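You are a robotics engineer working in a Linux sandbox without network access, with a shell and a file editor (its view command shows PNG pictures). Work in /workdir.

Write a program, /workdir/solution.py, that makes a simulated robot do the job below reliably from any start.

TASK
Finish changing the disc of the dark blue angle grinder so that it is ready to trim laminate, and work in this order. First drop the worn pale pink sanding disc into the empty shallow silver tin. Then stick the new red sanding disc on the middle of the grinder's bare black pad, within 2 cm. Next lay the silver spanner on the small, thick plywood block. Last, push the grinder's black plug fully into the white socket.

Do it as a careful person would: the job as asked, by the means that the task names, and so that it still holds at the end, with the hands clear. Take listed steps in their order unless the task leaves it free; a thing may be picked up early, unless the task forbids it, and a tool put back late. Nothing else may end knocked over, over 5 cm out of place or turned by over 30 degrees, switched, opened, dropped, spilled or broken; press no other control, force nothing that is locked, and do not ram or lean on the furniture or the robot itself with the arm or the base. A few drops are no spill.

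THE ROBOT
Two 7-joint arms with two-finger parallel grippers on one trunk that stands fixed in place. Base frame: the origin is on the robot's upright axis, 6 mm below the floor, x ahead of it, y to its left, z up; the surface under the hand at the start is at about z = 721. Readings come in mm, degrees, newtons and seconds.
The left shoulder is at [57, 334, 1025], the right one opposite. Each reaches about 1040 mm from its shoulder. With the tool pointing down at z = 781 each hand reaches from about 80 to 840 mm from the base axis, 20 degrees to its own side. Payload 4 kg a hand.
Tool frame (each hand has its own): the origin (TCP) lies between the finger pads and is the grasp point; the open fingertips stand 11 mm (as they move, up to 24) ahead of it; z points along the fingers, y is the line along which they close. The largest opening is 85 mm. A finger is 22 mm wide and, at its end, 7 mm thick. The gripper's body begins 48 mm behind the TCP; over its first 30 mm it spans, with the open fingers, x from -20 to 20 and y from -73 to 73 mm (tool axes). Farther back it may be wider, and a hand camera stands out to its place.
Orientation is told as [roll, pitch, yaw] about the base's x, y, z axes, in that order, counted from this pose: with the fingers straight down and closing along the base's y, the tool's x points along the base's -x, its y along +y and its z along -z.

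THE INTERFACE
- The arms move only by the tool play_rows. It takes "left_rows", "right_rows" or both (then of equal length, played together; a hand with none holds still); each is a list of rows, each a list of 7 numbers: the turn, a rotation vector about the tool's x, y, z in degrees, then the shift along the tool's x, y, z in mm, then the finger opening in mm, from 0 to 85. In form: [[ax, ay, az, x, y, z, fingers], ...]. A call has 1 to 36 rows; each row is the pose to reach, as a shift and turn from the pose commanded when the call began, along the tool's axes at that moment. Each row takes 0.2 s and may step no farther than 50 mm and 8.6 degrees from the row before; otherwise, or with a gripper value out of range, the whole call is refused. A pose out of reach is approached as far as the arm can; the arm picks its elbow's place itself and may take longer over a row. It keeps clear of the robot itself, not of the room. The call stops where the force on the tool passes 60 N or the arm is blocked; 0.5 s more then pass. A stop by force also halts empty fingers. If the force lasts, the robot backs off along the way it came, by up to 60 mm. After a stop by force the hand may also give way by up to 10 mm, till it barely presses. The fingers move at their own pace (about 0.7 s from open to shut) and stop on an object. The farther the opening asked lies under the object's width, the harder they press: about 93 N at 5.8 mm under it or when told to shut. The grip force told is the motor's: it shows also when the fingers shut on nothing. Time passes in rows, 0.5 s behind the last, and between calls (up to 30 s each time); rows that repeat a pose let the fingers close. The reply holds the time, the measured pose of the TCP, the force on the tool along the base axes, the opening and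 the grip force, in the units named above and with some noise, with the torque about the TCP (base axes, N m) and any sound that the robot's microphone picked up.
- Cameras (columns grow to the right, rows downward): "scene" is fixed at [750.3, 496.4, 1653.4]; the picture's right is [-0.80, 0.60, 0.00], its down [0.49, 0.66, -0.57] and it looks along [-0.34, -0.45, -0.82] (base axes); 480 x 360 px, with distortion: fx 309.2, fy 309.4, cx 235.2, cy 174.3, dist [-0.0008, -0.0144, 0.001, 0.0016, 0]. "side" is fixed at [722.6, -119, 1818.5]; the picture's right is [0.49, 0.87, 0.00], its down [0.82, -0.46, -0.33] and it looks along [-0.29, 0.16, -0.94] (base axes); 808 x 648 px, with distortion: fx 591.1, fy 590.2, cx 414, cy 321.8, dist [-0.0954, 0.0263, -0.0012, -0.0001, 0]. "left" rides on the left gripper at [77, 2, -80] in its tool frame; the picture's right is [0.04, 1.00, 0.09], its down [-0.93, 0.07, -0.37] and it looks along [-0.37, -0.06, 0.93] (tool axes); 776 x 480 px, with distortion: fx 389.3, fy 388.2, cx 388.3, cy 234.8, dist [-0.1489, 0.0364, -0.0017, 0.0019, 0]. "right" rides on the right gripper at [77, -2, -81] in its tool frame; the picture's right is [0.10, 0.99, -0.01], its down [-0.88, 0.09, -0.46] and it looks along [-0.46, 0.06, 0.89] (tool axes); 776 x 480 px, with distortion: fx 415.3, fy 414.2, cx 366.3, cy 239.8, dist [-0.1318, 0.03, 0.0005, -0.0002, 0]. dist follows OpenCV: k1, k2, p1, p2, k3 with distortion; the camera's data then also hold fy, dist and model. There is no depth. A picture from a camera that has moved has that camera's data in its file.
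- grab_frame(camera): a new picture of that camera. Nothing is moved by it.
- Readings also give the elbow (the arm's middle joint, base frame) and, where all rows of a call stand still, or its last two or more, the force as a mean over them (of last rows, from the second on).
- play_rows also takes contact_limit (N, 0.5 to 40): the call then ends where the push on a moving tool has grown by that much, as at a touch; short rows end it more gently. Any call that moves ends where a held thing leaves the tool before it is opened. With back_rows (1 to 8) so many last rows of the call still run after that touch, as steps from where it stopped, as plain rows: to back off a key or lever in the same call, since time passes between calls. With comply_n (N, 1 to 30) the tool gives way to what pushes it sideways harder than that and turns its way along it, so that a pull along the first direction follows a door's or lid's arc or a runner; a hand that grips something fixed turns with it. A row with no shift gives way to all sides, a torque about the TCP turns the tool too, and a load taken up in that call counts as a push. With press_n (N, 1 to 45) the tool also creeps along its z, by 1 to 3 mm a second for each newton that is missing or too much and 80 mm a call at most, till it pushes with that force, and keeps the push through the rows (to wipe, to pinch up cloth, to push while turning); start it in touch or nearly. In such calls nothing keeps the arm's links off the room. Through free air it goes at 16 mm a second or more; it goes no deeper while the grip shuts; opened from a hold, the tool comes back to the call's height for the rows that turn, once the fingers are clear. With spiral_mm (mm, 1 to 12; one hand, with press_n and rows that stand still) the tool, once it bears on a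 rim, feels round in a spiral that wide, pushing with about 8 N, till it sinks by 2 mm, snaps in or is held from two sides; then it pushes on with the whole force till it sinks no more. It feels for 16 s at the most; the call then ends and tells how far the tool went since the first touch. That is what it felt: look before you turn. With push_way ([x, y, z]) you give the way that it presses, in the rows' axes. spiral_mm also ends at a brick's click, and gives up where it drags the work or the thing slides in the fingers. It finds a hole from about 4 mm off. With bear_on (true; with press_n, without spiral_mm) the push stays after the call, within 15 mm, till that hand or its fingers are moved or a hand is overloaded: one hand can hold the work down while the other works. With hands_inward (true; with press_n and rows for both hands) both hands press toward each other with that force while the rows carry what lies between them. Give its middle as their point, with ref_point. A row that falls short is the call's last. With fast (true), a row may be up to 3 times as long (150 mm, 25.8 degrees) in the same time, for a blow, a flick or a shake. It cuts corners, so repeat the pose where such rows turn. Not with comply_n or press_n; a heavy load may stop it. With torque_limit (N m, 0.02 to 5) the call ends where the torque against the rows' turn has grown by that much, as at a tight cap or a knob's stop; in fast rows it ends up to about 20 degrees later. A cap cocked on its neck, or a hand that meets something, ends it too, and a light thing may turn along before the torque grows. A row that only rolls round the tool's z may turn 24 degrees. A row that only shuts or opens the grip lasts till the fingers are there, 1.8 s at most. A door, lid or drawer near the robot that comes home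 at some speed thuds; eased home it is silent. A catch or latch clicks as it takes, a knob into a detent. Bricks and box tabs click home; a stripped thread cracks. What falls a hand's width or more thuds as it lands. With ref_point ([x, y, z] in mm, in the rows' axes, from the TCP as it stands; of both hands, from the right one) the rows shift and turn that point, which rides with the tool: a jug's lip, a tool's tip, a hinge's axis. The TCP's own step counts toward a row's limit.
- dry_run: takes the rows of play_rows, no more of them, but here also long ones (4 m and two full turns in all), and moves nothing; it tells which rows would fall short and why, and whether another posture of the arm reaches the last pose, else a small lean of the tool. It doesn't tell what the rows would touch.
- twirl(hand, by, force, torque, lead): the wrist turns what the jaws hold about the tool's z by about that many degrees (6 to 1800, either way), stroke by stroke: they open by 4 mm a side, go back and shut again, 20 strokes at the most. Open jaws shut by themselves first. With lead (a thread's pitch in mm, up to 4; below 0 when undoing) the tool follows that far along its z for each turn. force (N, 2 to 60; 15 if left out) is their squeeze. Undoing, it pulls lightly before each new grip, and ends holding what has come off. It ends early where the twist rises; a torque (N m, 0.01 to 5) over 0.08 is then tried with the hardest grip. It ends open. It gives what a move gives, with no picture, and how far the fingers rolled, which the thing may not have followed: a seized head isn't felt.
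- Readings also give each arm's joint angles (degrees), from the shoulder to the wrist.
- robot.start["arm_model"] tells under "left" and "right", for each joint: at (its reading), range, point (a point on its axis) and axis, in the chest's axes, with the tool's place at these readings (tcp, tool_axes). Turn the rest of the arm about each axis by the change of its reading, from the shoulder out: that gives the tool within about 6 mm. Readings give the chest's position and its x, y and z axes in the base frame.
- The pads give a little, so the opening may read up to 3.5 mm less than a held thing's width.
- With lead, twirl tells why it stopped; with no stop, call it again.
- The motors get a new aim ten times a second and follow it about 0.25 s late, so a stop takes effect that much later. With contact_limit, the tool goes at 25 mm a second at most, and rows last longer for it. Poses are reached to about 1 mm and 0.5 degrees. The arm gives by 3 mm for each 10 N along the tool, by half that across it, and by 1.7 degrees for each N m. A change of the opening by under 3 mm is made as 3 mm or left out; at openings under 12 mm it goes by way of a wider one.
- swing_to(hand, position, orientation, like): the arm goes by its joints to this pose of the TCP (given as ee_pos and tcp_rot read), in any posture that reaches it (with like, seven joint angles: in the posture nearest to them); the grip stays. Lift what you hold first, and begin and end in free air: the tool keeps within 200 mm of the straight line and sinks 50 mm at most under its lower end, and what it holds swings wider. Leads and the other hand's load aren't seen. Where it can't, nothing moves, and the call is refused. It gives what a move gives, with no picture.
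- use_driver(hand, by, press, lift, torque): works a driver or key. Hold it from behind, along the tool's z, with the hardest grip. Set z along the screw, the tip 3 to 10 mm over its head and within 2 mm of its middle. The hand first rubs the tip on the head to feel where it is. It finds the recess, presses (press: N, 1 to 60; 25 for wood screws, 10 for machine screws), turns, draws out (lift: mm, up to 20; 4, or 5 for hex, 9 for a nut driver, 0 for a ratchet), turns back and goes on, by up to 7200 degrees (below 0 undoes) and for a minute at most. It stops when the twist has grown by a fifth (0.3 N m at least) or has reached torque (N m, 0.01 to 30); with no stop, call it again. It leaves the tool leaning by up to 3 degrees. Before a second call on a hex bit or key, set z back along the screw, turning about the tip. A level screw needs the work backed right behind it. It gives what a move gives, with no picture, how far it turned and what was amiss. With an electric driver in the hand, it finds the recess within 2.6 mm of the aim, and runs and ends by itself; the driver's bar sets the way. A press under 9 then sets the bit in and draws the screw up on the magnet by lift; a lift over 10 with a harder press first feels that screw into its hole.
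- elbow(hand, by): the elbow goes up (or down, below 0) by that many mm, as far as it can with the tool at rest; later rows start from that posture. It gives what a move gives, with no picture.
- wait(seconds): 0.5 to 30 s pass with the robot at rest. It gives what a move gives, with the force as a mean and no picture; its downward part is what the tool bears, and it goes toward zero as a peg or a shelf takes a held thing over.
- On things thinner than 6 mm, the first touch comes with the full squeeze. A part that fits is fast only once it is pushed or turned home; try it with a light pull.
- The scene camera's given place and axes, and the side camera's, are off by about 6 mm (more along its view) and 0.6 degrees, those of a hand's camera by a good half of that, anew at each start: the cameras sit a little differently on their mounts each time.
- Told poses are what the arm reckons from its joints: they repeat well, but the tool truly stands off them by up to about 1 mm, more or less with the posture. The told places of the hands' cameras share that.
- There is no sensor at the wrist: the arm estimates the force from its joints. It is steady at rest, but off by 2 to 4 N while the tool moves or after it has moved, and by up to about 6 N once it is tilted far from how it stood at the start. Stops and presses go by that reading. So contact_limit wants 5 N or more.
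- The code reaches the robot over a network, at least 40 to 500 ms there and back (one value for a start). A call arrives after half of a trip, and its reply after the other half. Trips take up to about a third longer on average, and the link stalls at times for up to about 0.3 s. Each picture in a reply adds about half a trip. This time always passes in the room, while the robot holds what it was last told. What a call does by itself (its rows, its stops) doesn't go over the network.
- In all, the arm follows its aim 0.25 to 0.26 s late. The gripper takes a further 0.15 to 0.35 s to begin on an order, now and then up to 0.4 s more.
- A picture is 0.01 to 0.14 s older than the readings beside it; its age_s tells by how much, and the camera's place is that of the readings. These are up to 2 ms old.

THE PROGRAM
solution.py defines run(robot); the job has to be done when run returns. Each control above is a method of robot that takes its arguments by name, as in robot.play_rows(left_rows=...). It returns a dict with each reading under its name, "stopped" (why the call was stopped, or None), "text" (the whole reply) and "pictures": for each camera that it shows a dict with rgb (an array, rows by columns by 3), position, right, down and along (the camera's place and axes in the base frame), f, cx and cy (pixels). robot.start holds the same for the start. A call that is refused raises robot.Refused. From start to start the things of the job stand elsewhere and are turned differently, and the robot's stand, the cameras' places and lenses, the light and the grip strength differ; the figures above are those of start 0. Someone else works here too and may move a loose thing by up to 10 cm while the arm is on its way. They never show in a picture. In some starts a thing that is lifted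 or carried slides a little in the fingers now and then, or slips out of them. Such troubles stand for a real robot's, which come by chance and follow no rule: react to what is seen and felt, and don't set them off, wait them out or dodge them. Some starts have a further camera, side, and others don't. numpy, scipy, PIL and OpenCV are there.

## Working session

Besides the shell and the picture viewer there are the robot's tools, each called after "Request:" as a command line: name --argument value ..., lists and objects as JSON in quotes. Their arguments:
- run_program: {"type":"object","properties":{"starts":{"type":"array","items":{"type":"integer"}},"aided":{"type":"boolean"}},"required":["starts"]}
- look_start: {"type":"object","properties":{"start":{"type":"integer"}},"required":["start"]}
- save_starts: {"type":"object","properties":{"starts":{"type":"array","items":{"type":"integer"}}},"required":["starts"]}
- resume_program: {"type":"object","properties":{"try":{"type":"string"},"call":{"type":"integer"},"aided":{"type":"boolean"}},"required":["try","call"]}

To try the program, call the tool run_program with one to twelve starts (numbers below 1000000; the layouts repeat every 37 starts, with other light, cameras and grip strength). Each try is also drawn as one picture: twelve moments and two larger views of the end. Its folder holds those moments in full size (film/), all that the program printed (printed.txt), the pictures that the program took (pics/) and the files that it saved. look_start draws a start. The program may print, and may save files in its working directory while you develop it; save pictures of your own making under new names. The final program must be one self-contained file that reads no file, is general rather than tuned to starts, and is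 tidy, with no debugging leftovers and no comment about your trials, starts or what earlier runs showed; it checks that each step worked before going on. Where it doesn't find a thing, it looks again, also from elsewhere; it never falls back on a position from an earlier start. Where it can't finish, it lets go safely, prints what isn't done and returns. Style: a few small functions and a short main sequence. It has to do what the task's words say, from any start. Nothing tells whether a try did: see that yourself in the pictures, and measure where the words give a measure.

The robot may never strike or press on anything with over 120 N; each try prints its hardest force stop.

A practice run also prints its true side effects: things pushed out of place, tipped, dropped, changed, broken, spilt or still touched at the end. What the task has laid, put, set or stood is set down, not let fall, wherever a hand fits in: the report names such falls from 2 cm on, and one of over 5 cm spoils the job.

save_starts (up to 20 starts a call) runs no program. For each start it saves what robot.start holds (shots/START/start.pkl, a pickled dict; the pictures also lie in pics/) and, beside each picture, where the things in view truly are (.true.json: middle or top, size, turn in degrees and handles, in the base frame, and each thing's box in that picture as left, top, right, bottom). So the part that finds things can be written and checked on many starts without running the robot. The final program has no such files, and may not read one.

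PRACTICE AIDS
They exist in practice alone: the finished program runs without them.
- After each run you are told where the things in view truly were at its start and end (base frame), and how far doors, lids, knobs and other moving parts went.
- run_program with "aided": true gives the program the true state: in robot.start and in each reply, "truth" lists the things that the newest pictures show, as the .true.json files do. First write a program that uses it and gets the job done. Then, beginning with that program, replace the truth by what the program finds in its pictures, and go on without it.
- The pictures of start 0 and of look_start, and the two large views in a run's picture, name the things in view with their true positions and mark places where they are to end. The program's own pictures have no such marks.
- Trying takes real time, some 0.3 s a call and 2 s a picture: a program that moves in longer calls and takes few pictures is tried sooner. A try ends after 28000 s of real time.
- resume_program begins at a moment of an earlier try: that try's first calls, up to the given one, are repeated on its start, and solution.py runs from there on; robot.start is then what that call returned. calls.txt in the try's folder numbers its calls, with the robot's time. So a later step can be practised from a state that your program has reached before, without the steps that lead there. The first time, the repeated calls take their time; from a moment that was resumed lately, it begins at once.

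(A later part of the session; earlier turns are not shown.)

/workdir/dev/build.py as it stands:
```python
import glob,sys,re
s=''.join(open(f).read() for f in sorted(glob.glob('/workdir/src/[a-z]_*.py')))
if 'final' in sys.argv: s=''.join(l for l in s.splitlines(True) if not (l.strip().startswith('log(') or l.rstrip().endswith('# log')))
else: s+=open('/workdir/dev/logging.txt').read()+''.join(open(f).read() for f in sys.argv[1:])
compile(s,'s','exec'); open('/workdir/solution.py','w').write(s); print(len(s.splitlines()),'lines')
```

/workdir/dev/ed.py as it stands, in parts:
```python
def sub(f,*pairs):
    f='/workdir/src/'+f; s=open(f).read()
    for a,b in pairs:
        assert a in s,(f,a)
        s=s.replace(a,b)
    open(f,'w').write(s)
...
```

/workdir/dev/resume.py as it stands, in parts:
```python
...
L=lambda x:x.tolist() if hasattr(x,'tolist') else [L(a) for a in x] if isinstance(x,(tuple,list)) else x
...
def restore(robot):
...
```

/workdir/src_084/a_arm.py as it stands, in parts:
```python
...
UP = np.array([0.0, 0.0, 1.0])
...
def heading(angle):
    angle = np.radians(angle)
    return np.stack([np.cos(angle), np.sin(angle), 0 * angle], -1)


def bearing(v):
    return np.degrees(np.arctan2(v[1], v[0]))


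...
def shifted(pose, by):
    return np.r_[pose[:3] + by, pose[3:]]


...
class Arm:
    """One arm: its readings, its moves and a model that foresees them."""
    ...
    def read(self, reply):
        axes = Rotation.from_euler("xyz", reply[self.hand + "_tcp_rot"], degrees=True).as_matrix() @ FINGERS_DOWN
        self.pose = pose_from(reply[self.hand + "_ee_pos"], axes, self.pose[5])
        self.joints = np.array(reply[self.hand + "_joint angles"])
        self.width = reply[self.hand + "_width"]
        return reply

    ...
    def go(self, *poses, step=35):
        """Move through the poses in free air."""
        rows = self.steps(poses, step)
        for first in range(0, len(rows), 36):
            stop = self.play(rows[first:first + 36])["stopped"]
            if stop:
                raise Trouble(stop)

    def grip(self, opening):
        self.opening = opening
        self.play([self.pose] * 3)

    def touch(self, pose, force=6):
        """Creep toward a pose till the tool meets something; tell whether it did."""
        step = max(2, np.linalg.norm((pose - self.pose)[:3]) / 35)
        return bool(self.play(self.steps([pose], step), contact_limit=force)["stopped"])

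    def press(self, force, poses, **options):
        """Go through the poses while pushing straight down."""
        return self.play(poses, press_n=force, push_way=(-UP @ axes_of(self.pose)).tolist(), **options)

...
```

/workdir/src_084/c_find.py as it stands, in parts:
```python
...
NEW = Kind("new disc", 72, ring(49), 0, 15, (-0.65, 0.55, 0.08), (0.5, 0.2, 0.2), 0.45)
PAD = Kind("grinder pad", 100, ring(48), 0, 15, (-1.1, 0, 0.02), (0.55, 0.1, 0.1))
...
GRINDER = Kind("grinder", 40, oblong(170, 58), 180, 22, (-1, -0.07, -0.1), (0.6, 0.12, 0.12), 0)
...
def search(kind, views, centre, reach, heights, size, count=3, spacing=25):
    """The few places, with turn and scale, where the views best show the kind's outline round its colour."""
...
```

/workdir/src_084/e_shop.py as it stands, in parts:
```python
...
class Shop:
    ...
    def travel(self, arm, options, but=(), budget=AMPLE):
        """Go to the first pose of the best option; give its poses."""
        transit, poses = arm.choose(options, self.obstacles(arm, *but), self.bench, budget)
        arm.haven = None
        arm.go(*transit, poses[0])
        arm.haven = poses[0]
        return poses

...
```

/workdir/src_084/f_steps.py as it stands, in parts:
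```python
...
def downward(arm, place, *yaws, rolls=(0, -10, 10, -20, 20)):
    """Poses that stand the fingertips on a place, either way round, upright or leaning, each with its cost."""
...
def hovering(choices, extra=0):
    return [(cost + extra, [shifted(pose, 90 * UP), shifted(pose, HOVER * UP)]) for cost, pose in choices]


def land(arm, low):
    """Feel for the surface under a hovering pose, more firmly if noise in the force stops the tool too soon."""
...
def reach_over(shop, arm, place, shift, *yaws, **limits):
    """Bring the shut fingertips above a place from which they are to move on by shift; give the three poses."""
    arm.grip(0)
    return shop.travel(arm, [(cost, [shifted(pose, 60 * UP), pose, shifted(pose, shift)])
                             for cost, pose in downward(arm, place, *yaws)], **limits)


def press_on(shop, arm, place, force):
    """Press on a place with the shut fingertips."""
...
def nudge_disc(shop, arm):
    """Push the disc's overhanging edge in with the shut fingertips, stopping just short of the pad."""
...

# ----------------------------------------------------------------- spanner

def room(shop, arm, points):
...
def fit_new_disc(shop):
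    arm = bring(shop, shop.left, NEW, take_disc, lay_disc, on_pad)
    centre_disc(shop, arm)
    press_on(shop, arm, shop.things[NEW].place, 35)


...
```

Request:
resume_program --try "085_start209" --call 107 --aided true

```text
start 209: the program ran to its end; ended at 274 s after 21 calls; force stops 0; side effects: none; picture: runs/089_start209/film.png
truly, at the start (base frame, mm): used sanding disc middle [495.0, -133.0, 921.0], turned 89.0 degrees; shallow tin middle [733.0, -150.0, 823.0], turned 5.0 degrees; new coarse disc middle [491.0, 73.0, 870.0], turned 89.0 degrees; grinder pad face top [694.0, 379.0, 902.0], turned 89.0 degrees; spanner middle [734.0, 49.0, 800.0], turned -60.0 degrees; plywood block middle [410.0, 222.0, 805.0], turned 160.0 degrees; grinder plug middle [414.0, -182.0, 819.0], turned -177.0 degrees; socket middle [336.0, -451.0, 831.0], turned 89.0 degrees; glue spreader middle [622.0, 193.0, 1083.0], turned 96.0 degrees; wood stain tin middle [518.0, -128.0, 858.0], turned 89.0 degrees; cut-off glue bottle middle [622.0, 193.0, 939.0], turned 71.0 degrees; small wax polish tin middle [491.0, 73.0, 833.0], turned 89.0 degrees; claw hammer middle [518.0, -457.0, 813.0], turned 95.0 degrees; amber screw tub middle [652.0, -283.0, 838.0], turned 34.0 degrees; grinder cord middle [342.0, 310.0, 801.0]; laminate chip middle [620.0, -343.0, 797.0], turned -149.0 degrees
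truly, at the end (base frame, mm): used sanding disc middle [726.0, -151.0, 801.0], turned 119.0 degrees; shallow tin middle [733.0, -150.0, 823.0], turned 5.0 degrees; new coarse disc middle [695.0, 381.0, 903.0], turned 40.0 degrees; grinder pad face top [694.0, 379.0, 902.0], turned 90.0 degrees; spanner middle [734.0, 49.0, 800.0], turned -60.0 degrees; plywood block middle [410.0, 222.0, 805.0], turned 160.0 degrees; grinder plug middle [414.0, -182.0, 819.0], turned -177.0 degrees; socket middle [336.0, -451.0, 831.0], turned 89.0 degrees; grinder pad middle [694.0, 379.0, 896.0], turned to 2.0 degrees (shut 0.0, open 360.0); laminate chip middle [744.0, 208.0, 797.0], turned -121.0 degrees; spindle lock button middle [699.0, 379.0, 803.0], slid to -0.0 (shut 0.0, open 4.0); angle grinder middle [567.0, 382.0, 835.0], turned -2.0 degrees; cut-off glue bottle middle [622.0, 193.0, 939.0], turned 71.0 degrees; grinder switch middle [590.0, 346.0, 828.0], slid to 0.0 (shut 0.0, open 12.0); laminate chip middle [763.0, 291.0, 797.0], turned 138.0 degrees; flat file middle [636.0, 459.0, 799.0], turned 171.0 degrees
truly, parts that move: grinder pad turns from 0 (shut) to 360 (open) degrees: -0 at the start, -0 to 2 on the way, 2 at the end; grinder switch slides from 0 (shut) to 12 (open) mm: 0 at the start, 0 to 0 on the way, 0 at the end; spindle lock button slides from 0 (shut) to 4 (open) mm: -0 at the start, -0 to 3.8 on the way, -0 at the end
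4] [6.943e+02 3.806e+02 9.276e+02 1.000e-01 2.000e-01 6.020e+01] {'name': 'spindle lock button', 'centre': [699.0, 379.0, 803.0], 'moves': 'slides', 'axis': [0.0, 0.0, 1.0], 'now': -0.0, 'shut_open': [0.0, 4.0]}
6 [-2.1, -1.2, 5.4] [6.943e+02 3.806e+02 9.276e+02 1.000e-01 2.000e-01 6.020e+01] {'name': 'angle grinder', 'centre': [567.0, 382.0, 835.0], 'size': [323.0, 66.0, 77.0], 'yaw': -1.0, 'tilt': 180, 'foot_top_z': [796.0, 873.0]}
10 [-3.7, -1.3, 10.3] [6.943e+02 3.806e+02 9.274e+02 0.000e+00 1.000e-01 6.020e+01] {'name': 'spindle lock button', 'centre': [699.0, 379.0, 803.0], 'moves': 'slides', 'axis': [0.0, 0.0, 1.0], 'now': -0.0, 'shut_open': [0.0, 4.0]}
10 [-3.7, -1.3, 10.3] [6.943e+02 3.806e+02 9.274e+02 0.000e+00 1.000e-01 6.020e+01] {'name': 'angle grinder', 'centre': [567.0, 382.0, 835.0], 'size': [323.0, 66.0, 77.0], 'yaw': -1.0, 'tilt': 180, 'foot_top_z': [796.0, 873.0]}
15 [-2.2, -1.9, 14.9] [ 6.953e+02  3.805e+02  9.268e+02 -1.000e-01 -3.000e-01  6.010e+01] {'name': 'spindle lock button', 'centre': [699.0, 379.0, 802.0], 'moves': 'slides', 'axis': [0.01, 0.0, 1.0], 'now': -0.0, 'shut_open': [0.0, 4.0]}
15 [-2.2, -1.9, 14.9] [ 6.953e+02  3.805e+02  9.268e+02 -1.000e-01 -3.000e-01  6.010e+01] {'name': 'angle grinder', 'centre': [567.0, 382.0, 835.0], 'size': [323.0, 66.0, 77.0], 'yaw': -1.0, 'tilt': 179, 'foot_top_z': [795.0, 876.0]}
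20 [-2.0, -1.1, 20.0] [ 6.973e+02  3.806e+02  9.258e+02 -2.000e-01 -7.000e-01  6.020e+01] {'name': 'spindle lock button', 'centre': [699.0, 379.0, 801.0], 'moves': 'slides', 'axis': [0.03, 0.0, 1.0], 'now': 0.2, 'shut_open': [0.0, 4.0]}
20 [-2.0, -1.1, 20.0] [ 6.973e+02  3.806e+02  9.258e+02 -2.000e-01 -7.000e-01  6.020e+01] {'name': 'angle grinder', 'centre': [568.0, 382.0, 837.0], 'size': [323.0, 66.0, 77.0], 'yaw': -2.0, 'tilt': 178, 'foot_top_z': [794.0, 880.0]}
35 [5.2, -1.1, 34.6] [ 7.030e+02  3.805e+02  9.226e+02 -3.000e-01 -2.100e+00  6.020e+01] {'name': 'angle grinder', 'centre': [571.0, 382.0, 842.0], 'size': [323.0, 66.0, 77.0], 'yaw': -2.0, 'tilt': 175, 'foot_top_z': [789.0, 895.0]}
after [6.879e+02 3.802e+02 9.853e+02 4.000e-01 2.700e+00 6.020e+01] {'name': 'spindle lock button', 'centre': [699.0, 379.0, 803.0], 'moves': 'slides', 'axis': [0.0, 0.0, 1.0], 'now': -0.0, 'shut_open': [0.0, 4.0]}
after [6.879e+02 3.802e+02 9.853e+02 4.000e-01 2.700e+00 6.020e+01] {'name': 'angle grinder', 'centre': [567.0, 382.0, 835.0], 'size': [323.0, 66.0, 77.0], 'yaw': -2.0, 'tilt': 180, 'foot_top_z': [796.0, 873.0]}
```

```bash
cd /workdir && cp final_e.py solution.py; grep -a -E "on pad|centred" runs/07*/log.txt runs/080*/log.txt | sed 's/  */ /g' | cut -c6-90 | head -50; sed -n '/lay pitch/,/pressed/p' runs/074_start171/log.txt | cut -c1-210; grep -n "^PAD\|^NEW" src/c_find.py
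```

```text
073_start122/log.txt: 179 c78 p30 on pad [-178.1 -276.7 -25.3]
073_start122/log.txt: 234 c103 p35 on pad [-5.9 4.2 3.6]
073_start122/log.txt: 234 c103 p35 centred 7 8 0.35
073_start145/log.txt: 212 c80 p30 on pad [-204. -268.4 -24.2]
073_start145/log.txt: 282 c107 p35 on pad [ 4.7 -4.9 2.4]
073_start145/log.txt: 282 c107 p35 centred 7 8 0.26
073_start181/log.txt: 168 c78 p30 on pad [-201.9 -268.3 -20.8]
073_start181/log.txt: 223 c103 p35 on pad [10.5 18. 5. ]
073_start181/log.txt: 254 c115 p38 centred 10 19 0.06
073_start91/log.txt: 175 c78 p30 on pad [-186.6 -276.8 -26.1]
073_start91/log.txt: 240 c103 p35 on pad [-5.2 -0.8 3.3]
073_start91/log.txt: 240 c103 p35 centred 5 6 0.18
074_start160/log.txt: 172 c79 p30 on pad [-156.2 -294.7 -19.4]
074_start160/log.txt: 224 c104 p35 on pad [2.3 0.6 3.9]
074_start160/log.txt: 224 c104 p35 centred 2 3 0.12
074_start161/log.txt: 180 c80 p30 on pad [-181.3 -329.7 -28.6]
074_start161/log.txt: 232 c105 p35 on pad [ 1.9 -1. 3.4]
074_start161/log.txt: 232 c105 p35 centred 2 2 0.11
074_start162/log.txt: 176 c78 p30 on pad [-160.7 -300.2 -29.6]
074_start162/log.txt: 232 c103 p35 on pad [-3.1 0.4 3.4]
074_start162/log.txt: 232 c103 p35 centred 3 3 0.05
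074_start163/log.txt: 198 c81 p30 on pad [-153.4 -287.7 -20.1]
074_start163/log.txt: 259 c106 p35 on pad [ 4.4 -0.8 3.1]
074_start163/log.txt: 259 c106 p35 centred 4 5 0.18
074_start164/log.txt: 173 c78 p30 on pad [-150.2 -288. -26.8]
074_start164/log.txt: 226 c103 p35 on pad [-6.2 1.8 4.3]
074_start164/log.txt: 226 c103 p35 centred 6 7 0.24
074_start165/log.txt: 162 c78 p30 on pad [-187.8 -277.4 -25.5]
074_start165/log.txt: 221 c103 p35 on pad [-0.3 -0.1 3.3]
074_start165/log.txt: 221 c103 p35 centred 0 0 0.0
074_start166/log.txt: 176 c80 p30 on pad [-200.4 -297.7 -24.8]
074_start166/log.txt: 235 c106 p35 on pad [ 2.8 -0.8 4.3]
074_start166/log.txt: 235 c106 p35 centred 3 4 0.26
074_start167/log.txt: 170 c79 p30 on pad [-213.4 -308.9 -28.5]
074_start167/log.txt: 227 c104 p35 on pad [ 0.6 -0.3 2.2]
074_start167/log.txt: 227 c104 p35 centred 1 1 0.0
074_start168/log.txt: 170 c78 p30 on pad [-182.2 -272.7 -17.2]
074_start168/log.txt: 230 c103 p35 on pad [ 4.7 -0.9 2.8]
074_start168/log.txt: 230 c103 p35 centred 5 5 0.13
074_start169/log.txt: 179 c78 p30 on pad [-166.9 -276.9 -19.1]
074_start169/log.txt: 236 c103 p35 on pad [ 1.7 -0.3 4. ]
074_start169/log.txt: 236 c103 p35 centred 2 2 0.0
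074_start170/log.txt: 185 c80 p30 on pad [-167.2 -335.7 -30.3]
074_start170/log.txt: 243 c106 p35 on pad [-2.4 -0. 3.1]
074_start170/log.txt: 243 c106 p35 centred 2 2 0.0
074_start171/log.txt: 191 c78 p30 on pad [-148.3 -287. -27.7]
074_start171/log.txt: 253 c103 p35 on pad [-16.3 2.5 3.5]
074_start171/log.txt: 282 c115 p38 centred 6 12 0.1
080_start188/log.txt: 174 c80 p30 on pad [-177.4 -322.6 -24.1]
080_start188/log.txt: 229 c105 p35 on pad [1.1 1.2 1.8]
  222 c91 p32 lay pitch 32 steep 58
  236 c97 p32 choose left [ 649.  403. 1007.   -6.   -8.  140.] cost 41 gap 11 (18) play 19
  243 c99 p33 choose left [ 545.  345. 1062.    3.   -4.   40.] cost 38 gap 21 (18) play 34
  248 c101 p34 choose left [519. 417. 970.   0. -20.   0.] cost 22 gap 37 (18) play 12
  253 c103 p35 find new disc 3 [610.3 420.2 795. ] 0.73 0.89 scale 0.93
  253 c103 p35 on pad [-16.3   2.5   3.5]
  256 c104 p35 choose left [539. 431. 870.   0.  -0.  -9.] cost 11 gap 19 (7) play 9
  265 c107 p35    . left [561.9 427.9 810.3   0.4  -0.2  -8.8] w 0.0 F [-0.4, 1.1, 0.0]  stopped in row 16 (left hand): the force on the tool changed by as much as was asked; the commanded pose now lies on the 
  270 c109 p35 choose left [540. 420. 968.   0.  -5.   0.] cost 5 gap 22 (18) play 12
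  273 c111 p36 choose left [ 587.  380. 1057.   -9.    5.   60.] cost 52 gap 44 (18) play 19
  278 c113 p37 choose left [724. 402. 956.  -4.  -1. 100.] cost 26 gap 18 (18) play 22
  282 c115 p38 find new disc 3 [620.1 417.5 794.6] 0.75 0.84 scale 0.94
  282 c115 p38 centred 6 12 0.1
  285 c116 p38 choose left [623. 422. 910. -10.   6. 240.] cost 23 gap 19 (14) play 26
  302 c119 p38    . left [622.5 421.9 820.4 -10.4   5.8 240. ] w 0.0 F [0.5, 0.5, 2.2]  stopped in row 12 (left hand): the force on the tool changed by as much as was asked; the commanded pose now lies on the r
  302 c119 p38 land True -0.1
  306 c121 p38    . left [631.7 422.4 814.7  -9.8   3.9 239.7] w 0.0 F [0.4, 0.4, 35.6] click 
  306 c121 p38 pressed [  9.08467813   0.60860401 -23.62311569   0.61038856  -2.1262505   -0.25437921]
38:NEW = Kind("new disc", 72, ring(49), 0, 15, (-0.65, 0.55, 0.08), (0.5, 0.2, 0.2), 0.45)
39:PAD = Kind("grinder pad", 100, ring(48), 0, 15, (-1.1, 0, 0.02), (0.55, 0.1, 0.1))
```

```bash
cd /workdir && for f in runs/*/log.txt; do grep -a -B1 -m1 "pressed" $f | tr '\n' ' ' | sed -E 's/ +/ /g; s/.*F (\[[^]]*\])(.*) [0-9]+ c[0-9]+ p[0-9]+ pressed \[ ?([-0-9.]{3}).*/\1 \2 \3/; s/.*land.*pressed \[ ?([-0-9.]{3}).*/silent \1/' | sed "s|^|$(dirname $f | cut -c6-) |"; echo; done | grep . | awk '{print $1,$(NF-1),$NF}' | tr '\n' ';'
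```

```text
023_start40 click 9.6;023_start42 click 7.2;023_start48 click 8.9;023_start59 click 9.5;023_start60 click 9.1;023_start67 click 9.2;029_start40 click 8.9;029_start74 click 9.2;029_start75 click 9.1;029_start76 click 11.;029_start78 click 8.7;029_start80 click 9.4;029_start81 click 9.1;029_start82 click 8.9;029_start84 click 9.5;029_start86 click 8.9;029_start87 click 8.9;029_start88 click 9.5;034_start75 click 9.5;034_start76 click 9.2;034_start77 click 7.6;034_start89 click 9.2;034_start90 click 8.6;034_start91 click 9.2;034_start92 click 9.0;034_start93 click 8.7;034_start94 click 9.3;034_start95 click 9.1;034_start98 silent 4.8;034_start99 click 8.7;038_start100 click 7.7;038_start101 click 8.9;038_start102 click 9.4;038_start103 click 7.8;038_start104 click 9.2;038_start105 click 9.6;038_start106 click 9.1;038_start107 click 9.4;038_start108 click 7.7;038_start109 click 9.6;038_start110 click 8.6;038_start135 silent 3.9;051_start111 click 8.8;051_start112 click 11.;051_start113 click 9.3;051_start114 click 7.8;051_start115 click 8.7;051_start116 click 9.5;051_start117 click 9.5;051_start118 click 7.9;051_start119 click 9.1;051_start120 click 8.7;051_start121 click 9.3;051_start122 click 8.8;054_start123 click 9.4;054_start127 click 9.2;054_start134 click 9.0;064_start144 click 9.5;064_start145 click 9.2;064_start146 click 9.3;073_start122 click 10.;073_start145 click 9.2;073_start181 click 9.1;074_start160 click 9.2;074_start161 click 8.6;074_start162 click 9.5;074_start163 click 9.2;074_start164 click 9.4;074_start165 click 8.4;074_start166 click 9.2;074_start167 click 8.0;074_start168 click 9.3;074_start169 click 9.3;074_start170 click 7.8;074_start171 click 9.0;077_start171 silent 0.1;080_start188 click 8.5;
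```

```bash
cd /workdir && grep -a -B4 -m1 "pressed" runs/034_start98/log.txt runs/038_start135/log.txt | cut -c1-170; cd dev && cat > /tmp/body.txt <<'E'

def run(robot):
    shop = restore(robot); L = shop.left
    def show(tag):
        r = robot.grab_frame(camera="scene")
        print(tag, [(t["name"][:12], t.get("centre") or t.get("top"), t.get("yaw"), t.get("tilt")) for t in r.get("truth") if t["name"] in ("new coarse disc", "grinder pad face", "angle grinder")])
    shop.things[NEW] = shop.things[NEW]._replace(place=np.array([610.3, 420.2, 795.]))
    show("start")
    pad = shop.things[PAD]
    spot = pad.place + 0.75 * pad.radius * heading(bearing(shop.things[GRINDER].place - pad.place)) + 2 * UP
    L.grip(0)
    above, low = shop.travel(L, hovering(downward(L, spot, 0, 60, 120)))
    land(L, low)
    L.go(shifted(L.pose, 1.5 * UP))
    for f in (15, 25, 35, 45):
        r = L.press(f, [L.pose] * 10); print(f, r["left_ft_force"], r.get("heard"), (L.pose - low).round(1))
    L.go(above); show("pressed")
    nudge_disc(shop, L); show("nudged")
E
python3 resume.py 74_171 34 /tmp/body.txt
```

```text
runs/034_start98/log.txt-  262 c105 p35 on pad [-0.7  2.7  4.1]
runs/034_start98/log.txt-  265 c106 p35 choose left [ 696.  381. 1017.    0.   -0.  180.] cost 3 gap 18 (14) play 11
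runs/034_start98/log.txt-  280 c109 p35    . left [696.1 380.5 927.    0.   -0.1 180. ] w 0.0 F [0.4, 0.9, 1.4]  stopped in row 12 (left hand): the force on the tool chan
runs/034_start98/log.txt-  280 c109 p35 land True 0.2
runs/034_start98/log.txt:  284 c111 p35 pressed [  4.8386372   -0.44703221 -20.59590697   0.20490558  -1.39928758   0.20244359]
--
runs/038_start135/log.txt-  225 c104 p35 on pad [-2.2 -1.4  2.3]
runs/038_start135/log.txt-  227 c105 p35 choose left [ 691.  378. 1018.    0.   -0.  180.] cost 1 gap 18 (14) play 13
runs/038_start135/log.txt-  241 c108 p35    . left [691.6 378.3 927.    0.   -0.1 180.1] w 0.0 F [-0.2, 0.0, 1.1]  stopped in row 13 (left hand): the force on the tool ch
runs/038_start135/log.txt-  241 c108 p35 land True 1.2
runs/038_start135/log.txt:  244 c110 p35 pressed [  3.94021886  -0.09829987 -21.05586499   0.20455377  -1.29928861   0.20226903]
1402 lines
```

Request:
resume_program --try "074_start171" --call 103 --aided true

```text
start 171: the program ran to its end; ended at 313 s after 20 calls; force stops 0; side effects: none; picture: runs/090_start171/film.png
truly, at the start (base frame, mm): used sanding disc middle [502.0, -49.0, 810.0], turned 95.0 degrees; shallow tin middle [674.0, -65.0, 724.0], turned 63.0 degrees; new coarse disc middle [478.0, 130.0, 763.0], turned 95.0 degrees; grinder pad face top [626.0, 418.0, 794.0], turned 95.0 degrees; spanner middle [681.0, 116.0, 704.0], turned 48.0 degrees; plywood block middle [444.0, 236.0, 709.0], turned -178.0 degrees; grinder plug middle [397.0, -232.0, 720.0], turned 100.0 degrees; socket middle [392.0, -342.0, 729.0], turned 95.0 degrees; glue spreader middle [622.0, 286.0, 968.0], turned 78.0 degrees; wood stain tin middle [520.0, -43.0, 755.0], turned 95.0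 degrees; cut-off glue bottle middle [622.0, 286.0, 834.0], turned 53.0 degrees; claw hammer middle [552.0, -330.0, 713.0], turned 102.0 degrees; laminate chip middle [631.0, -222.0, 701.0], turned 148.0 degrees; amber screw tub middle [709.0, -181.0, 737.0], turned 95.0 degrees; small wax polish tin middle [478.0, 131.0, 731.0], turned 95.0 degrees; grinder pad middle [626.0, 418.0, 788.0], turned to 0.0 degrees (shut 0.0, open 360.0)
truly, at the end (base frame, mm): used sanding disc middle [679.0, -65.0, 705.0], turned 91.0 degrees; shallow tin middle [674.0, -65.0, 724.0], turned 62.0 degrees; new coarse disc middle [611.0, 419.0, 794.0], turned 51.0 degrees; grinder pad face top [627.0, 415.0, 794.0], turned 92.0 degrees; spanner middle [681.0, 116.0, 704.0], turned 48.0 degrees; plywood block middle [444.0, 236.0, 709.0], turned -178.0 degrees; grinder plug middle [397.0, -232.0, 720.0], turned 100.0 degrees; socket middle [392.0, -342.0, 729.0], turned 95.0 degrees; grinder pad middle [627.0, 415.0, 788.0], turned to -0.3 degrees (shut 0.0, open 360.0); angle grinder middle [515.0, 412.0, 734.0], turned 2.0 degrees; grinder switch middle [537.0, 381.0, 728.0], slid to 0.0 (shut 0.0, open 10.0); cut-off glue bottle middle [622.0, 286.0, 834.0], turned 53.0 degrees; flat file middle [555.0, 486.0, 702.0], turned -172.0 degrees; glue spreader middle [622.0, 286.0, 968.0], turned 78.0 degrees; laminate chip middle [689.0, 358.0, 701.0], turned 62.0 degrees; laminate chip middle [681.0, 277.0, 701.0], turned -167.0 degrees
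truly, parts that move: grinder pad turns from 0 (shut) to 360 (open) degrees: 0 at the start, -1.1 to 0 on the way, -0.3 at the end; grinder switch slides from 0 (shut) to 10 (open) mm: 0 at the start, 0 to 0 on the way, 0 at the end
start [('new coarse d', [610.0, 420.0, 794.0], 54.0, 0), ('grinder pad ', [626.0, 418.0, 794.0], 95.0, None), ('angle grinde', [514.0, 408.0, 734.0], 5.0, 180)]
15 [-3.7, -0.1, 14.4] None [  0.9  -0.2 -17.4   0.4  -0.1  -0. ]
25 [-2.7, -0.6, 25.1] None [  3.    0.1 -18.    0.6  -0.7  -0.1]
35 [-1.5, -0.4, 35.1] None [  6.4   0.3 -19.    0.8  -1.4  -0.1]
45 [-0.4, -1.5, 45.7] click [  9.2   0.8 -19.8   0.7  -2.2  -0.4]
pressed [('new coarse d', [610.0, 420.0, 794.0], 54.0, 0), ('grinder pad ', [626.0, 418.0, 794.0], 95.0, None), ('angle grinde', [514.0, 408.0, 734.0], 5.0, 180)]
nudged [('new coarse d', [611.0, 419.0, 794.0], 51.0, 0), ('grinder pad ', [627.0, 415.0, 794.0], 92.0, None), ('angle grinde', [515.0, 412.0, 734.0], 2.0, 180)]
```

```bash
cd /workdir/dev && cat > /tmp/body.txt <<'E'

def run(robot):
    shop = restore(robot); L = shop.left
    def show(tag):
        r = robot.grab_frame(camera="scene")
        T = {t["name"]: t for t in r.get("truth")}
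        print(tag, [(t.get("centre") or t.get("top"), t.get("yaw")) for t in (T["new coarse disc"], T["grinder pad face"])])
        shop.things[NEW] = shop.things[NEW]._replace(place=np.array(T["new coarse disc"]["centre"]) + UP)
    show("start")
    pad = shop.things[PAD]
    spot = pad.place + 0.75 * pad.radius * heading(bearing(shop.things[GRINDER].place - pad.place))
    spot[2] = 794.7
    L.grip(0)
    for depth in (0.5, 1.2, 2.0, 3.0, 4.5):
        above, low = shop.travel(L, hovering(downward(L, spot, 0)))
        L.go(low, step=10); L.go(shifted(low, -16 * UP), step=3)
        f0 = np.array(robot.wait(seconds=0.5)["left_ft_force"])
        L.go(shifted(low, -(18 + depth) * UP), step=0.5)
        r = robot.wait(seconds=1.5)
        print(depth, (r["left_ft_force"] - f0).round(1), r.get("heard"), (L.pose - low).round(1)[:3], low[3:].round())
        L.go(above)
        disc = shop.things[NEW]; way = bearing(pad.place - disc.place)
        a, s, e = reach_over(shop, L, disc.place - (disc.radius + 26) * heading(way) - 9 * UP, 17.7 * heading(way), way, but=(NEW, PAD))
        L.go(s, step=12); L.touch(e, 8); print("  F", robot.wait(seconds=0.5)["left_ft_force"], end=" "); L.go(s, a, step=12)
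        show("nudged")
E
python3 resume.py 74_171 34 /tmp/body.txt
```

```text
1409 lines
```

Request:
resume_program --try "074_start171" --call 103 --aided true

```text
start 171: the program ran to its end; ended at 419 s after 72 calls; force stops 0; side effects: none; picture: runs/091_start171/film.png
truly, at the start (base frame, mm): used sanding disc middle [502.0, -49.0, 810.0], turned 95.0 degrees; shallow tin middle [674.0, -65.0, 724.0], turned 63.0 degrees; new coarse disc middle [478.0, 130.0, 763.0], turned 95.0 degrees; grinder pad face top [626.0, 418.0, 794.0], turned 95.0 degrees; spanner middle [681.0, 116.0, 704.0], turned 48.0 degrees; plywood block middle [444.0, 236.0, 709.0], turned -178.0 degrees; grinder plug middle [397.0, -232.0, 720.0], turned 100.0 degrees; socket middle [392.0, -342.0, 729.0], turned 95.0 degrees; glue spreader middle [622.0, 286.0, 968.0], turned 78.0 degrees; wood stain tin middle [520.0, -43.0, 755.0], turned 95.0 degrees; cut-off glue bottle middle [622.0, 286.0, 834.0], turned 53.0 degrees; claw hammer middle [552.0, -330.0, 713.0], turned 102.0 degrees; laminate chip middle [631.0, -222.0, 701.0], turned 148.0 degrees; amber screw tub middle [709.0, -181.0, 737.0], turned 95.0 degrees; small wax polish tin middle [478.0, 131.0, 731.0], turned 95.0 degrees; grinder pad middle [626.0, 418.0, 788.0], turned to 0.0 degrees (shut 0.0, open 360.0)
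truly, at the end (base frame, mm): used sanding disc middle [679.0, -65.0, 705.0], turned 91.0 degrees; shallow tin middle [674.0, -65.0, 724.0], turned 62.0 degrees; new coarse disc middle [614.0, 419.0, 794.0], turned 56.0 degrees; grinder pad face top [626.0, 417.0, 794.0], turned 96.0 degrees; spanner middle [681.0, 116.0, 704.0], turned 48.0 degrees; plywood block middle [444.0, 236.0, 709.0], turned -178.0 degrees; grinder plug middle [397.0, -232.0, 720.0], turned 100.0 degrees; socket middle [392.0, -342.0, 729.0], turned 95.0 degrees; grinder pad middle [626.0, 417.0, 788.0], turned to 1.8 degrees (shut 0.0, open 360.0); angle grinder middle [514.0, 409.0, 734.0], turned 4.0 degrees; grinder switch middle [538.0, 379.0, 728.0], slid to 0.0 (shut 0.0, open 10.0); cut-off glue bottle middle [622.0, 286.0, 834.0], turned 53.0 degrees; flat file middle [555.0, 486.0, 702.0], turned -172.0 degrees; glue spreader middle [622.0, 286.0, 968.0], turned 78.0 degrees; laminate chip middle [689.0, 358.0, 701.0], turned 62.0 degrees; laminate chip middle [681.0, 277.0, 701.0], turned -167.0 degrees
truly, parts that move: grinder pad turns from 0 (shut) to 360 (open) degrees: 0 at the start, -0.2 to 2.7 on the way, 1.8 at the end; grinder switch slides from 0 (shut) to 10 (open) mm: 0 at the start, 0 to 0 on the way, 0 at the end
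start [([610.0, 420.0, 794.0], 54.0), ([626.0, 418.0, 794.0], 95.0)]
0.5 [-0.2 -0.5 -0.6] None [ -0.1   0.1 -17.9] [-10.  -0. 180.]
  F [-3.1, 1.0, 1.0] nudged [([613.0, 420.0, 794.0], 55.0), ([626.0, 418.0, 794.0], 95.0)]
1.2 [-0.1 -0.2  3. ] None [ -0.4   0.4 -18.1] [  0. -24.   0.]
  F [-6.4, 1.0, 2.0] nudged [([613.0, 420.0, 794.0], 55.0), ([626.0, 417.0, 794.0], 96.0)]
2.0 [0.2 0.3 3.5] None [  0.5   0.4 -18.1] [  0. -24.   0.]
  F [-6.0, 2.0, 1.6] nudged [([613.0, 419.0, 794.0], 57.0), ([626.0, 417.0, 794.0], 97.0)]
3.0 [-0.9  0.1  4.7] None [  0.2   0.4 -18.3] [  0. -24.   0.]
  F [-6.6, 1.0, 2.1] nudged [([613.0, 419.0, 794.0], 57.0), ([626.0, 417.0, 794.0], 97.0)]
4.5 [-2.3 -0.6  6.1] None [  0.3   0.2 -19.2] [-10.  -0. 180.]
  F [-5.5, 0.4, 1.6] nudged [([614.0, 419.0, 794.0], 56.0), ([626.0, 417.0, 794.0], 96.0)]
```

```bash
cd /workdir/dev && python3 - <<'E'
from ed import *
sub('f_steps.py',('''    press_on(shop, arm, shop.things[NEW].place, 35)
''','''    stick_disc(shop, arm)
'''),('''# ----------------------------------------------------------------- spanner
''','''def stick_disc(shop, arm):
    """Press the disc on, gently and toward the grinder's body, so as not to rock the head onto its lock button."""
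    disc, pad, body = (shop.things[kind] for kind in (NEW, PAD, GRINDER))
    middle = np.r_[(disc.place + pad.place)[:2] / 2, disc.place[2]]
    press_on(shop, arm, middle + 0.6 * disc.radius * heading(bearing(body.place - pad.place)), 12)


# ----------------------------------------------------------------- spanner
'''))
E
grep -a -B13 "centred" ../runs/073_start181/log.txt | grep -a -E "on pad|find|centred" | cut -c1-120
for r in 051_start119 051_start120 051_start121 034_start91 034_start92 038_start101; do echo $r $(grep -a -B1 "on pad" ../runs/$r/log.txt | grep -a -E "p35" | sed 's/  */ /g' | cut -c1-70); done
cat > /tmp/body.txt <<'E'

def run(robot):
    shop = restore(robot); L = shop.left
    def show(tag):
        r = robot.grab_frame(camera="scene")
        T = {t["name"]: t for t in r.get("truth") + robot.grab_frame(camera="left").get("truth")}
        print(tag, [(t.get("centre") or t.get("top"), t.get("yaw")) for t in (T["new coarse disc"], T["grinder pad face"])])
        shop.things[NEW] = shop.things[NEW]._replace(place=np.array(T["new coarse disc"]["centre"]) + UP)
    show("start")
    p = Arm.press
    def press(self, *a, **k):
        was = self.pose; r = p(self, *a, **k); print("press", r["left_ft_force"], r.get("heard"), (self.pose - was).round(1)); return r
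    Arm.press = press
    stick_disc(shop, L); show("pressed")
    nudge_disc(shop, L); show("nudged")
E
python3 resume.py 74_171 34 /tmp/body.txt
```

```text
  223 c103 p35 find new disc 3 [748.7 314.3 814.6] 0.48 0.95 scale 0.96
  223 c103 p35 on pad [10.5 18.   5. ]
  254 c115 p38 find new disc 3 [743.9 304.3 813.7] 0.46 0.83 scale 0.97
  254 c115 p38 centred 10 19 0.06
051_start119 276 c104 p35 find new disc 3 [719.6 448.7 871.3] 0.74 0.90 scale 1.03 276 c104 p35 on pad [-10.4 5.2 2.5]
051_start120 261 c105 p35 find new disc 3 [665.4 357.5 807.5] 0.74 0.77 scale 0.96 261 c105 p35 on pad [-15.6 5.9 3.8]
051_start121 241 c104 p35 find new disc 3 [672.8 359.9 815.9] 0.68 0.90 scale 0.98 241 c104 p35 on pad [14.8 -3.5 1.5]
034_start91 246 c103 p35 find new disc 3 [690.9 355.3 815.7] 0.57 0.92 scale 0.96 246 c103 p35 on pad [-27.8 2. 4.2]
034_start92 218 c105 p35 find new disc 3 [751.9 374.3 872.6] 0.67 0.92 scale 1.03 218 c105 p35 on pad [-12.7 5.4 3.8]
038_start101 239 c103 p35 find new disc 3 [721.1 410.8 798.7] 0.45 0.95 scale 0.96 239 c103 p35 on pad [10.7 -1.4 2.1]
1406 lines
```

Request:
resume_program --try "074_start171" --call 103 --aided true

```text
start 171: the program ran to its end; ended at 305 s after 20 calls; force stops 0; side effects: none; picture: runs/092_start171/film.png
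truly, at the start (base frame, mm): used sanding disc middle [502.0, -49.0, 810.0], turned 95.0 degrees; shallow tin middle [674.0, -65.0, 724.0], turned 63.0 degrees; new coarse disc middle [478.0, 130.0, 763.0], turned 95.0 degrees; grinder pad face top [626.0, 418.0, 794.0], turned 95.0 degrees; spanner middle [681.0, 116.0, 704.0], turned 48.0 degrees; plywood block middle [444.0, 236.0, 709.0], turned -178.0 degrees; grinder plug middle [397.0, -232.0, 720.0], turned 100.0 degrees; socket middle [392.0, -342.0, 729.0], turned 95.0 degrees; glue spreader middle [622.0, 286.0, 968.0], turned 78.0 degrees; wood stain tin middle [520.0, -43.0, 755.0], turned 95.0 degrees; cut-off glue bottle middle [622.0, 286.0, 834.0], turned 53.0 degrees; claw hammer middle [552.0, -330.0, 713.0], turned 102.0 degrees; laminate chip middle [631.0, -222.0, 701.0], turned 148.0 degrees; amber screw tub middle [709.0, -181.0, 737.0], turned 95.0 degrees; small wax polish tin middle [478.0, 131.0, 731.0], turned 95.0 degrees; grinder pad middle [626.0, 418.0, 788.0], turned to 0.0 degrees (shut 0.0, open 360.0)
truly, at the end (base frame, mm): used sanding disc middle [679.0, -65.0, 705.0], turned 91.0 degrees; shallow tin middle [674.0, -65.0, 724.0], turned 62.0 degrees; new coarse disc middle [611.0, 418.0, 794.0], turned 52.0 degrees; grinder pad face top [627.0, 415.0, 794.0], turned 92.0 degrees; spanner middle [681.0, 116.0, 704.0], turned 48.0 degrees; plywood block middle [444.0, 236.0, 709.0], turned -178.0 degrees; grinder plug middle [397.0, -232.0, 720.0], turned 100.0 degrees; socket middle [392.0, -342.0, 729.0], turned 95.0 degrees; grinder pad middle [627.0, 415.0, 788.0], turned to 0.8 degrees (shut 0.0, open 360.0); angle grinder middle [515.0, 412.0, 734.0], turned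 2.0 degrees; grinder switch middle [537.0, 381.0, 728.0], slid to 0.0 (shut 0.0, open 10.0); cut-off glue bottle middle [622.0, 286.0, 834.0], turned 53.0 degrees; flat file middle [555.0, 486.0, 702.0], turned -172.0 degrees; glue spreader middle [622.0, 286.0, 968.0], turned 78.0 degrees; laminate chip middle [689.0, 358.0, 701.0], turned 62.0 degrees; laminate chip middle [681.0, 277.0, 701.0], turned -167.0 degrees
truly, parts that move: grinder pad turns from 0 (shut) to 360 (open) degrees: 0 at the start, -0.1 to 0.8 on the way, 0.8 at the end; grinder switch slides from 0 (shut) to 10 (open) mm: 0 at the start, 0 to 0 on the way, 0 at the end
start [([610.0, 420.0, 794.0], 54.0), ([626.0, 418.0, 794.0], 95.0)]
press [-3.0, 1.0, 11.6] None [ 0.6  0.1 -1.1 -0.1 -0.2 -0. ]
pressed [([610.0, 420.0, 794.0], 54.0), ([626.0, 418.0, 794.0], 95.0)]
nudged [([611.0, 418.0, 794.0], 52.0), ([627.0, 415.0, 794.0], 92.0)]
```

```bash
cd /workdir/dev && python3 resume.py 51_121 34 /tmp/body.txt
```

```text
1406 lines
```

Request:
resume_program --try "051_start121" --call 104 --aided true

```text
start 121: the program ran to its end; ended at 276 s after 18 calls; force stops 0; side effects: none; picture: runs/093_start121/film.png
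truly, at the start (base frame, mm): used sanding disc middle [495.0, -109.0, 832.0], turned 91.0 degrees; shallow tin middle [729.0, -60.0, 743.0], turned -159.0 degrees; new coarse disc middle [484.0, 78.0, 786.0], turned 91.0 degrees; grinder pad face top [658.0, 362.0, 815.0], turned 91.0 degrees; spanner middle [636.0, 92.0, 722.0], turned -142.0 degrees; plywood block middle [374.0, 187.0, 727.0], turned -98.0 degrees; grinder plug middle [423.0, -295.0, 739.0], turned 87.0 degrees; socket middle [360.0, -402.0, 749.0], turned 91.0 degrees; glue spreader middle [595.0, 243.0, 992.0], turned 130.0 degrees; cut-off glue bottle middle [595.0, 243.0, 855.0], turned 105.0 degrees; small wax polish tin middle [484.0, 78.0, 752.0], turned 91.0 degrees; grinder switch middle [565.0, 329.0, 747.0], slid to 0.0 (shut 0.0, open 11.0); grinder pad middle [658.0, 362.0, 809.0], turned to 0.0 degrees (shut 0.0, open 360.0); grinder cord middle [384.0, 253.0, 733.0]; angle grinder middle [542.0, 361.0, 754.0], turned 1.0 degrees; wood stain tin middle [515.0, -104.0, 775.0], turned 91.0 degrees
truly, at the end (base frame, mm): used sanding disc middle [731.0, -62.0, 723.0], turned 49.0 degrees; shallow tin middle [729.0, -60.0, 743.0], turned -159.0 degrees; new coarse disc middle [673.0, 360.0, 816.0], turned 139.0 degrees; spanner middle [636.0, 92.0, 722.0], turned -142.0 degrees; plywood block middle [374.0, 187.0, 727.0], turned -98.0 degrees; grinder plug middle [423.0, -295.0, 739.0], turned 87.0 degrees; socket middle [360.0, -402.0, 749.0], turned 91.0 degrees; grinder pad middle [657.0, 363.0, 809.0], turned to -1.9 degrees (shut 0.0, open 360.0); laminate chip middle [719.0, 293.0, 719.0], turned 74.0 degrees; cut-off glue bottle middle [595.0, 243.0, 855.0], turned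 105.0 degrees; glue spreader middle [595.0, 243.0, 992.0], turned 130.0 degrees; laminate chip middle [710.0, 201.0, 719.0], turned -158.0 degrees; grinder switch middle [564.0, 329.0, 747.0], slid to 0.0 (shut 0.0, open 11.0); angle grinder middle [542.0, 361.0, 754.0], turned 1.0 degrees; flat file middle [590.0, 438.0, 721.0], turned -176.0 degrees; small wax polish tin middle [484.0, 78.0, 752.0], turned 91.0 degrees
truly, parts that move: grinder switch slides from 0 (shut) to 11 (open) mm: 0 at the start, 0 to 0 on the way, 0 at the end; grinder pad turns from 0 (shut) to 360 (open) degrees: 0 at the start, -1.9 to 0 on the way, -1.9 at the end
start [([673.0, 359.0, 816.0], 141.0), ([658.0, 362.0, 815.0], 91.0)]
press [-1.7, -1.1, 11.9] None [ 1.2 -0.1 -1.5  0.3 -0.1 -0.5]
pressed [([673.0, 359.0, 816.0], 140.0), ([658.0, 362.0, 815.0], 90.0)]
nudged [([673.0, 360.0, 816.0], 139.0), ([657.0, 363.0, 815.0], 89.0)]
```

```bash
cd /workdir/dev && python3 resume.py 34_92 34 /tmp/body.txt
```

```text
1406 lines
```

Request:
resume_program --try "034_start92" --call 105 --aided true

```text
start 92: the program crashed; ended at 218 s after 2 calls; force stops 0; side effects: none; picture: runs/094_start92/film.png
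truly, at the start (base frame, mm): used sanding disc middle [569.0, -130.0, 890.0], turned 88.0 degrees; shallow tin middle [802.0, -154.0, 794.0], turned -94.0 degrees; new coarse disc middle [567.0, 71.0, 843.0], turned 88.0 degrees; grinder pad face top [766.0, 369.0, 871.0], turned 88.0 degrees; spanner middle [727.0, -16.0, 771.0], turned -178.0 degrees; plywood block middle [561.0, 206.0, 776.0], turned -35.0 degrees; grinder plug middle [550.0, -222.0, 790.0], turned 111.0 degrees; socket middle [412.0, -440.0, 801.0], turned 88.0 degrees; wood stain tin middle [592.0, -126.0, 828.0], turned 88.0 degrees; grinder cord middle [444.0, 280.0, 776.0]; small wax polish tin middle [567.0, 71.0, 805.0], turned 88.0 degrees; glue spreader middle [765.0, 250.0, 1064.0], turned 157.0 degrees; claw hammer middle [592.0, -447.0, 782.0], turned 95.0 degrees; cut-off glue bottle middle [765.0, 250.0, 916.0], turned 132.0 degrees; grinder switch middle [665.0, 337.0, 798.0], slid to 0.0 (shut 0.0, open 11.0); angle grinder middle [642.0, 373.0, 805.0], turned -2.0 degrees
truly, at the end (base frame, mm): 
truly, parts that move: grinder switch slides from 0 (shut) to 11 (open) mm: 0 at the start, 0 to 0 on the way, 0 at the end; grinder pad turns from 0 (shut) to 360 (open) degrees: 0 at the start, 0 to 0 on the way, 0 at the end
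Traceback (most recent call last):
  File "solution.py", line 1400, in run
    show("start")
    ~~~~^^^^^^^^^
  File "solution.py", line 1398, in show
    print(tag, [(t.get("centre") or t.get("top"), t.get("yaw")) for t in (T["new coarse disc"], T["grinder pad face"])])
                                                                          ~^^^^^^^^^^^^^^^^^^^
KeyError: 'new coarse disc'
```

```bash
cd /workdir && python3 - <<'E'
import cv2,glob,numpy as np
fs=sorted(glob.glob('runs/094_start92/pics/*.png'))+sorted(glob.glob('runs/094_start92/film/*.png'))[-1:]
print(fs)
cv2.imwrite('/tmp/a.png',np.hstack([cv2.resize(cv2.imread(f),(400,260)) for f in fs[-3:]]))
E
cat runs/094_start92/calls.txt | tail -3
```

```text
['runs/094_start92/pics/129_left.png', 'runs/094_start92/pics/130_scene.png', 'runs/094_start92/pics/131_left.png', 'runs/094_start92/film/11_218s.png']
105 217.6 s grab_frame
106 217.7 s grab_frame
107 217.8 s grab_frame
```

View /tmp/a.png

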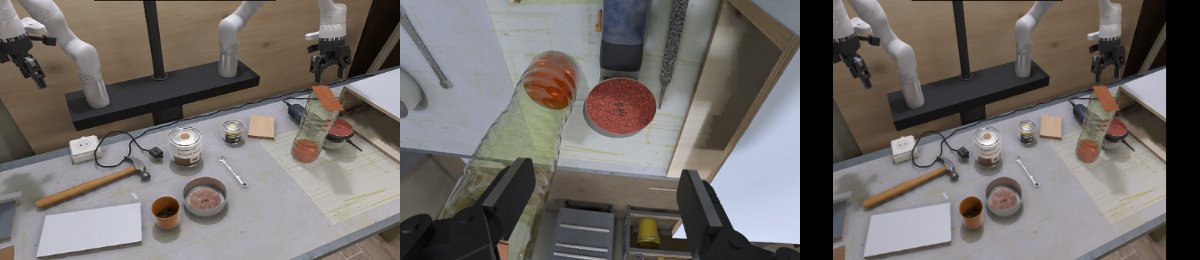

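```bash
cd /workdir && python3 - <<'E'
import glob,re,collections
C=collections.defaultdict(list)
for f in sorted(glob.glob('runs/0[5-8]*/log.txt')):
    L=open(f,errors='ignore').read().splitlines()
    for i,l in enumerate(L):
        m=re.search(r'\. (left|right) \[.*\] w ([\d.]+) F \[.*?\] (.*)',l)
        if m:
            snd=m[3].split('stopped')[0].strip()
            if snd:
                nxt=next((x.split()[3] for x in L[i+1:] if x.split()[3] not in('.','load')),'')
                C[(snd[:30],m[1],'w%d'%(round(float(m[2])/10)*10),nxt)].append(f[5:-8])
for k,v in sorted(C.items()): print(k,len(v),v[-2:])
E
cd dev && python3 build.py
```

```text
('click', 'left', 'w0', 'pressed') 34 ['074_start171', '080_start188']
('pop', 'right', 'w30', '==') 5 ['058_start123', '058_start123']
('pop', 'right', 'w30', 'choose') 2 ['054_start134', '059_start134']
('pop', 'right', 'w40', 'choose') 1 ['074_start166']
('snap', 'right', 'w0', 'land') 2 ['075_start171', '077_start171']
('snap', 'right', 'w30', '') 1 ['057_start123']
('snap', 'right', 'w30', 'press') 15 ['074_start164', '074_start169']
('snap', 'right', 'w30', 'rock') 3 ['058_start123', '058_start123']
('snap', 'right', 'w30', 'spiral') 7 ['054_start134', '059_start134']
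('snap', 'right', 'w40', 'press') 5 ['074_start162', '074_start170']
('snap', 'right', 'w40', 'rock') 2 ['064_start145', '065_start145']
('snap', 'right', 'w40', 'spiral') 7 ['074_start167', '074_start168']
('snap', 'right', 'w60', 'choose') 2 ['054_start134', '059_start134']
('thud', 'left', 'w10', '') 1 ['071_start181']
1377 lines
```

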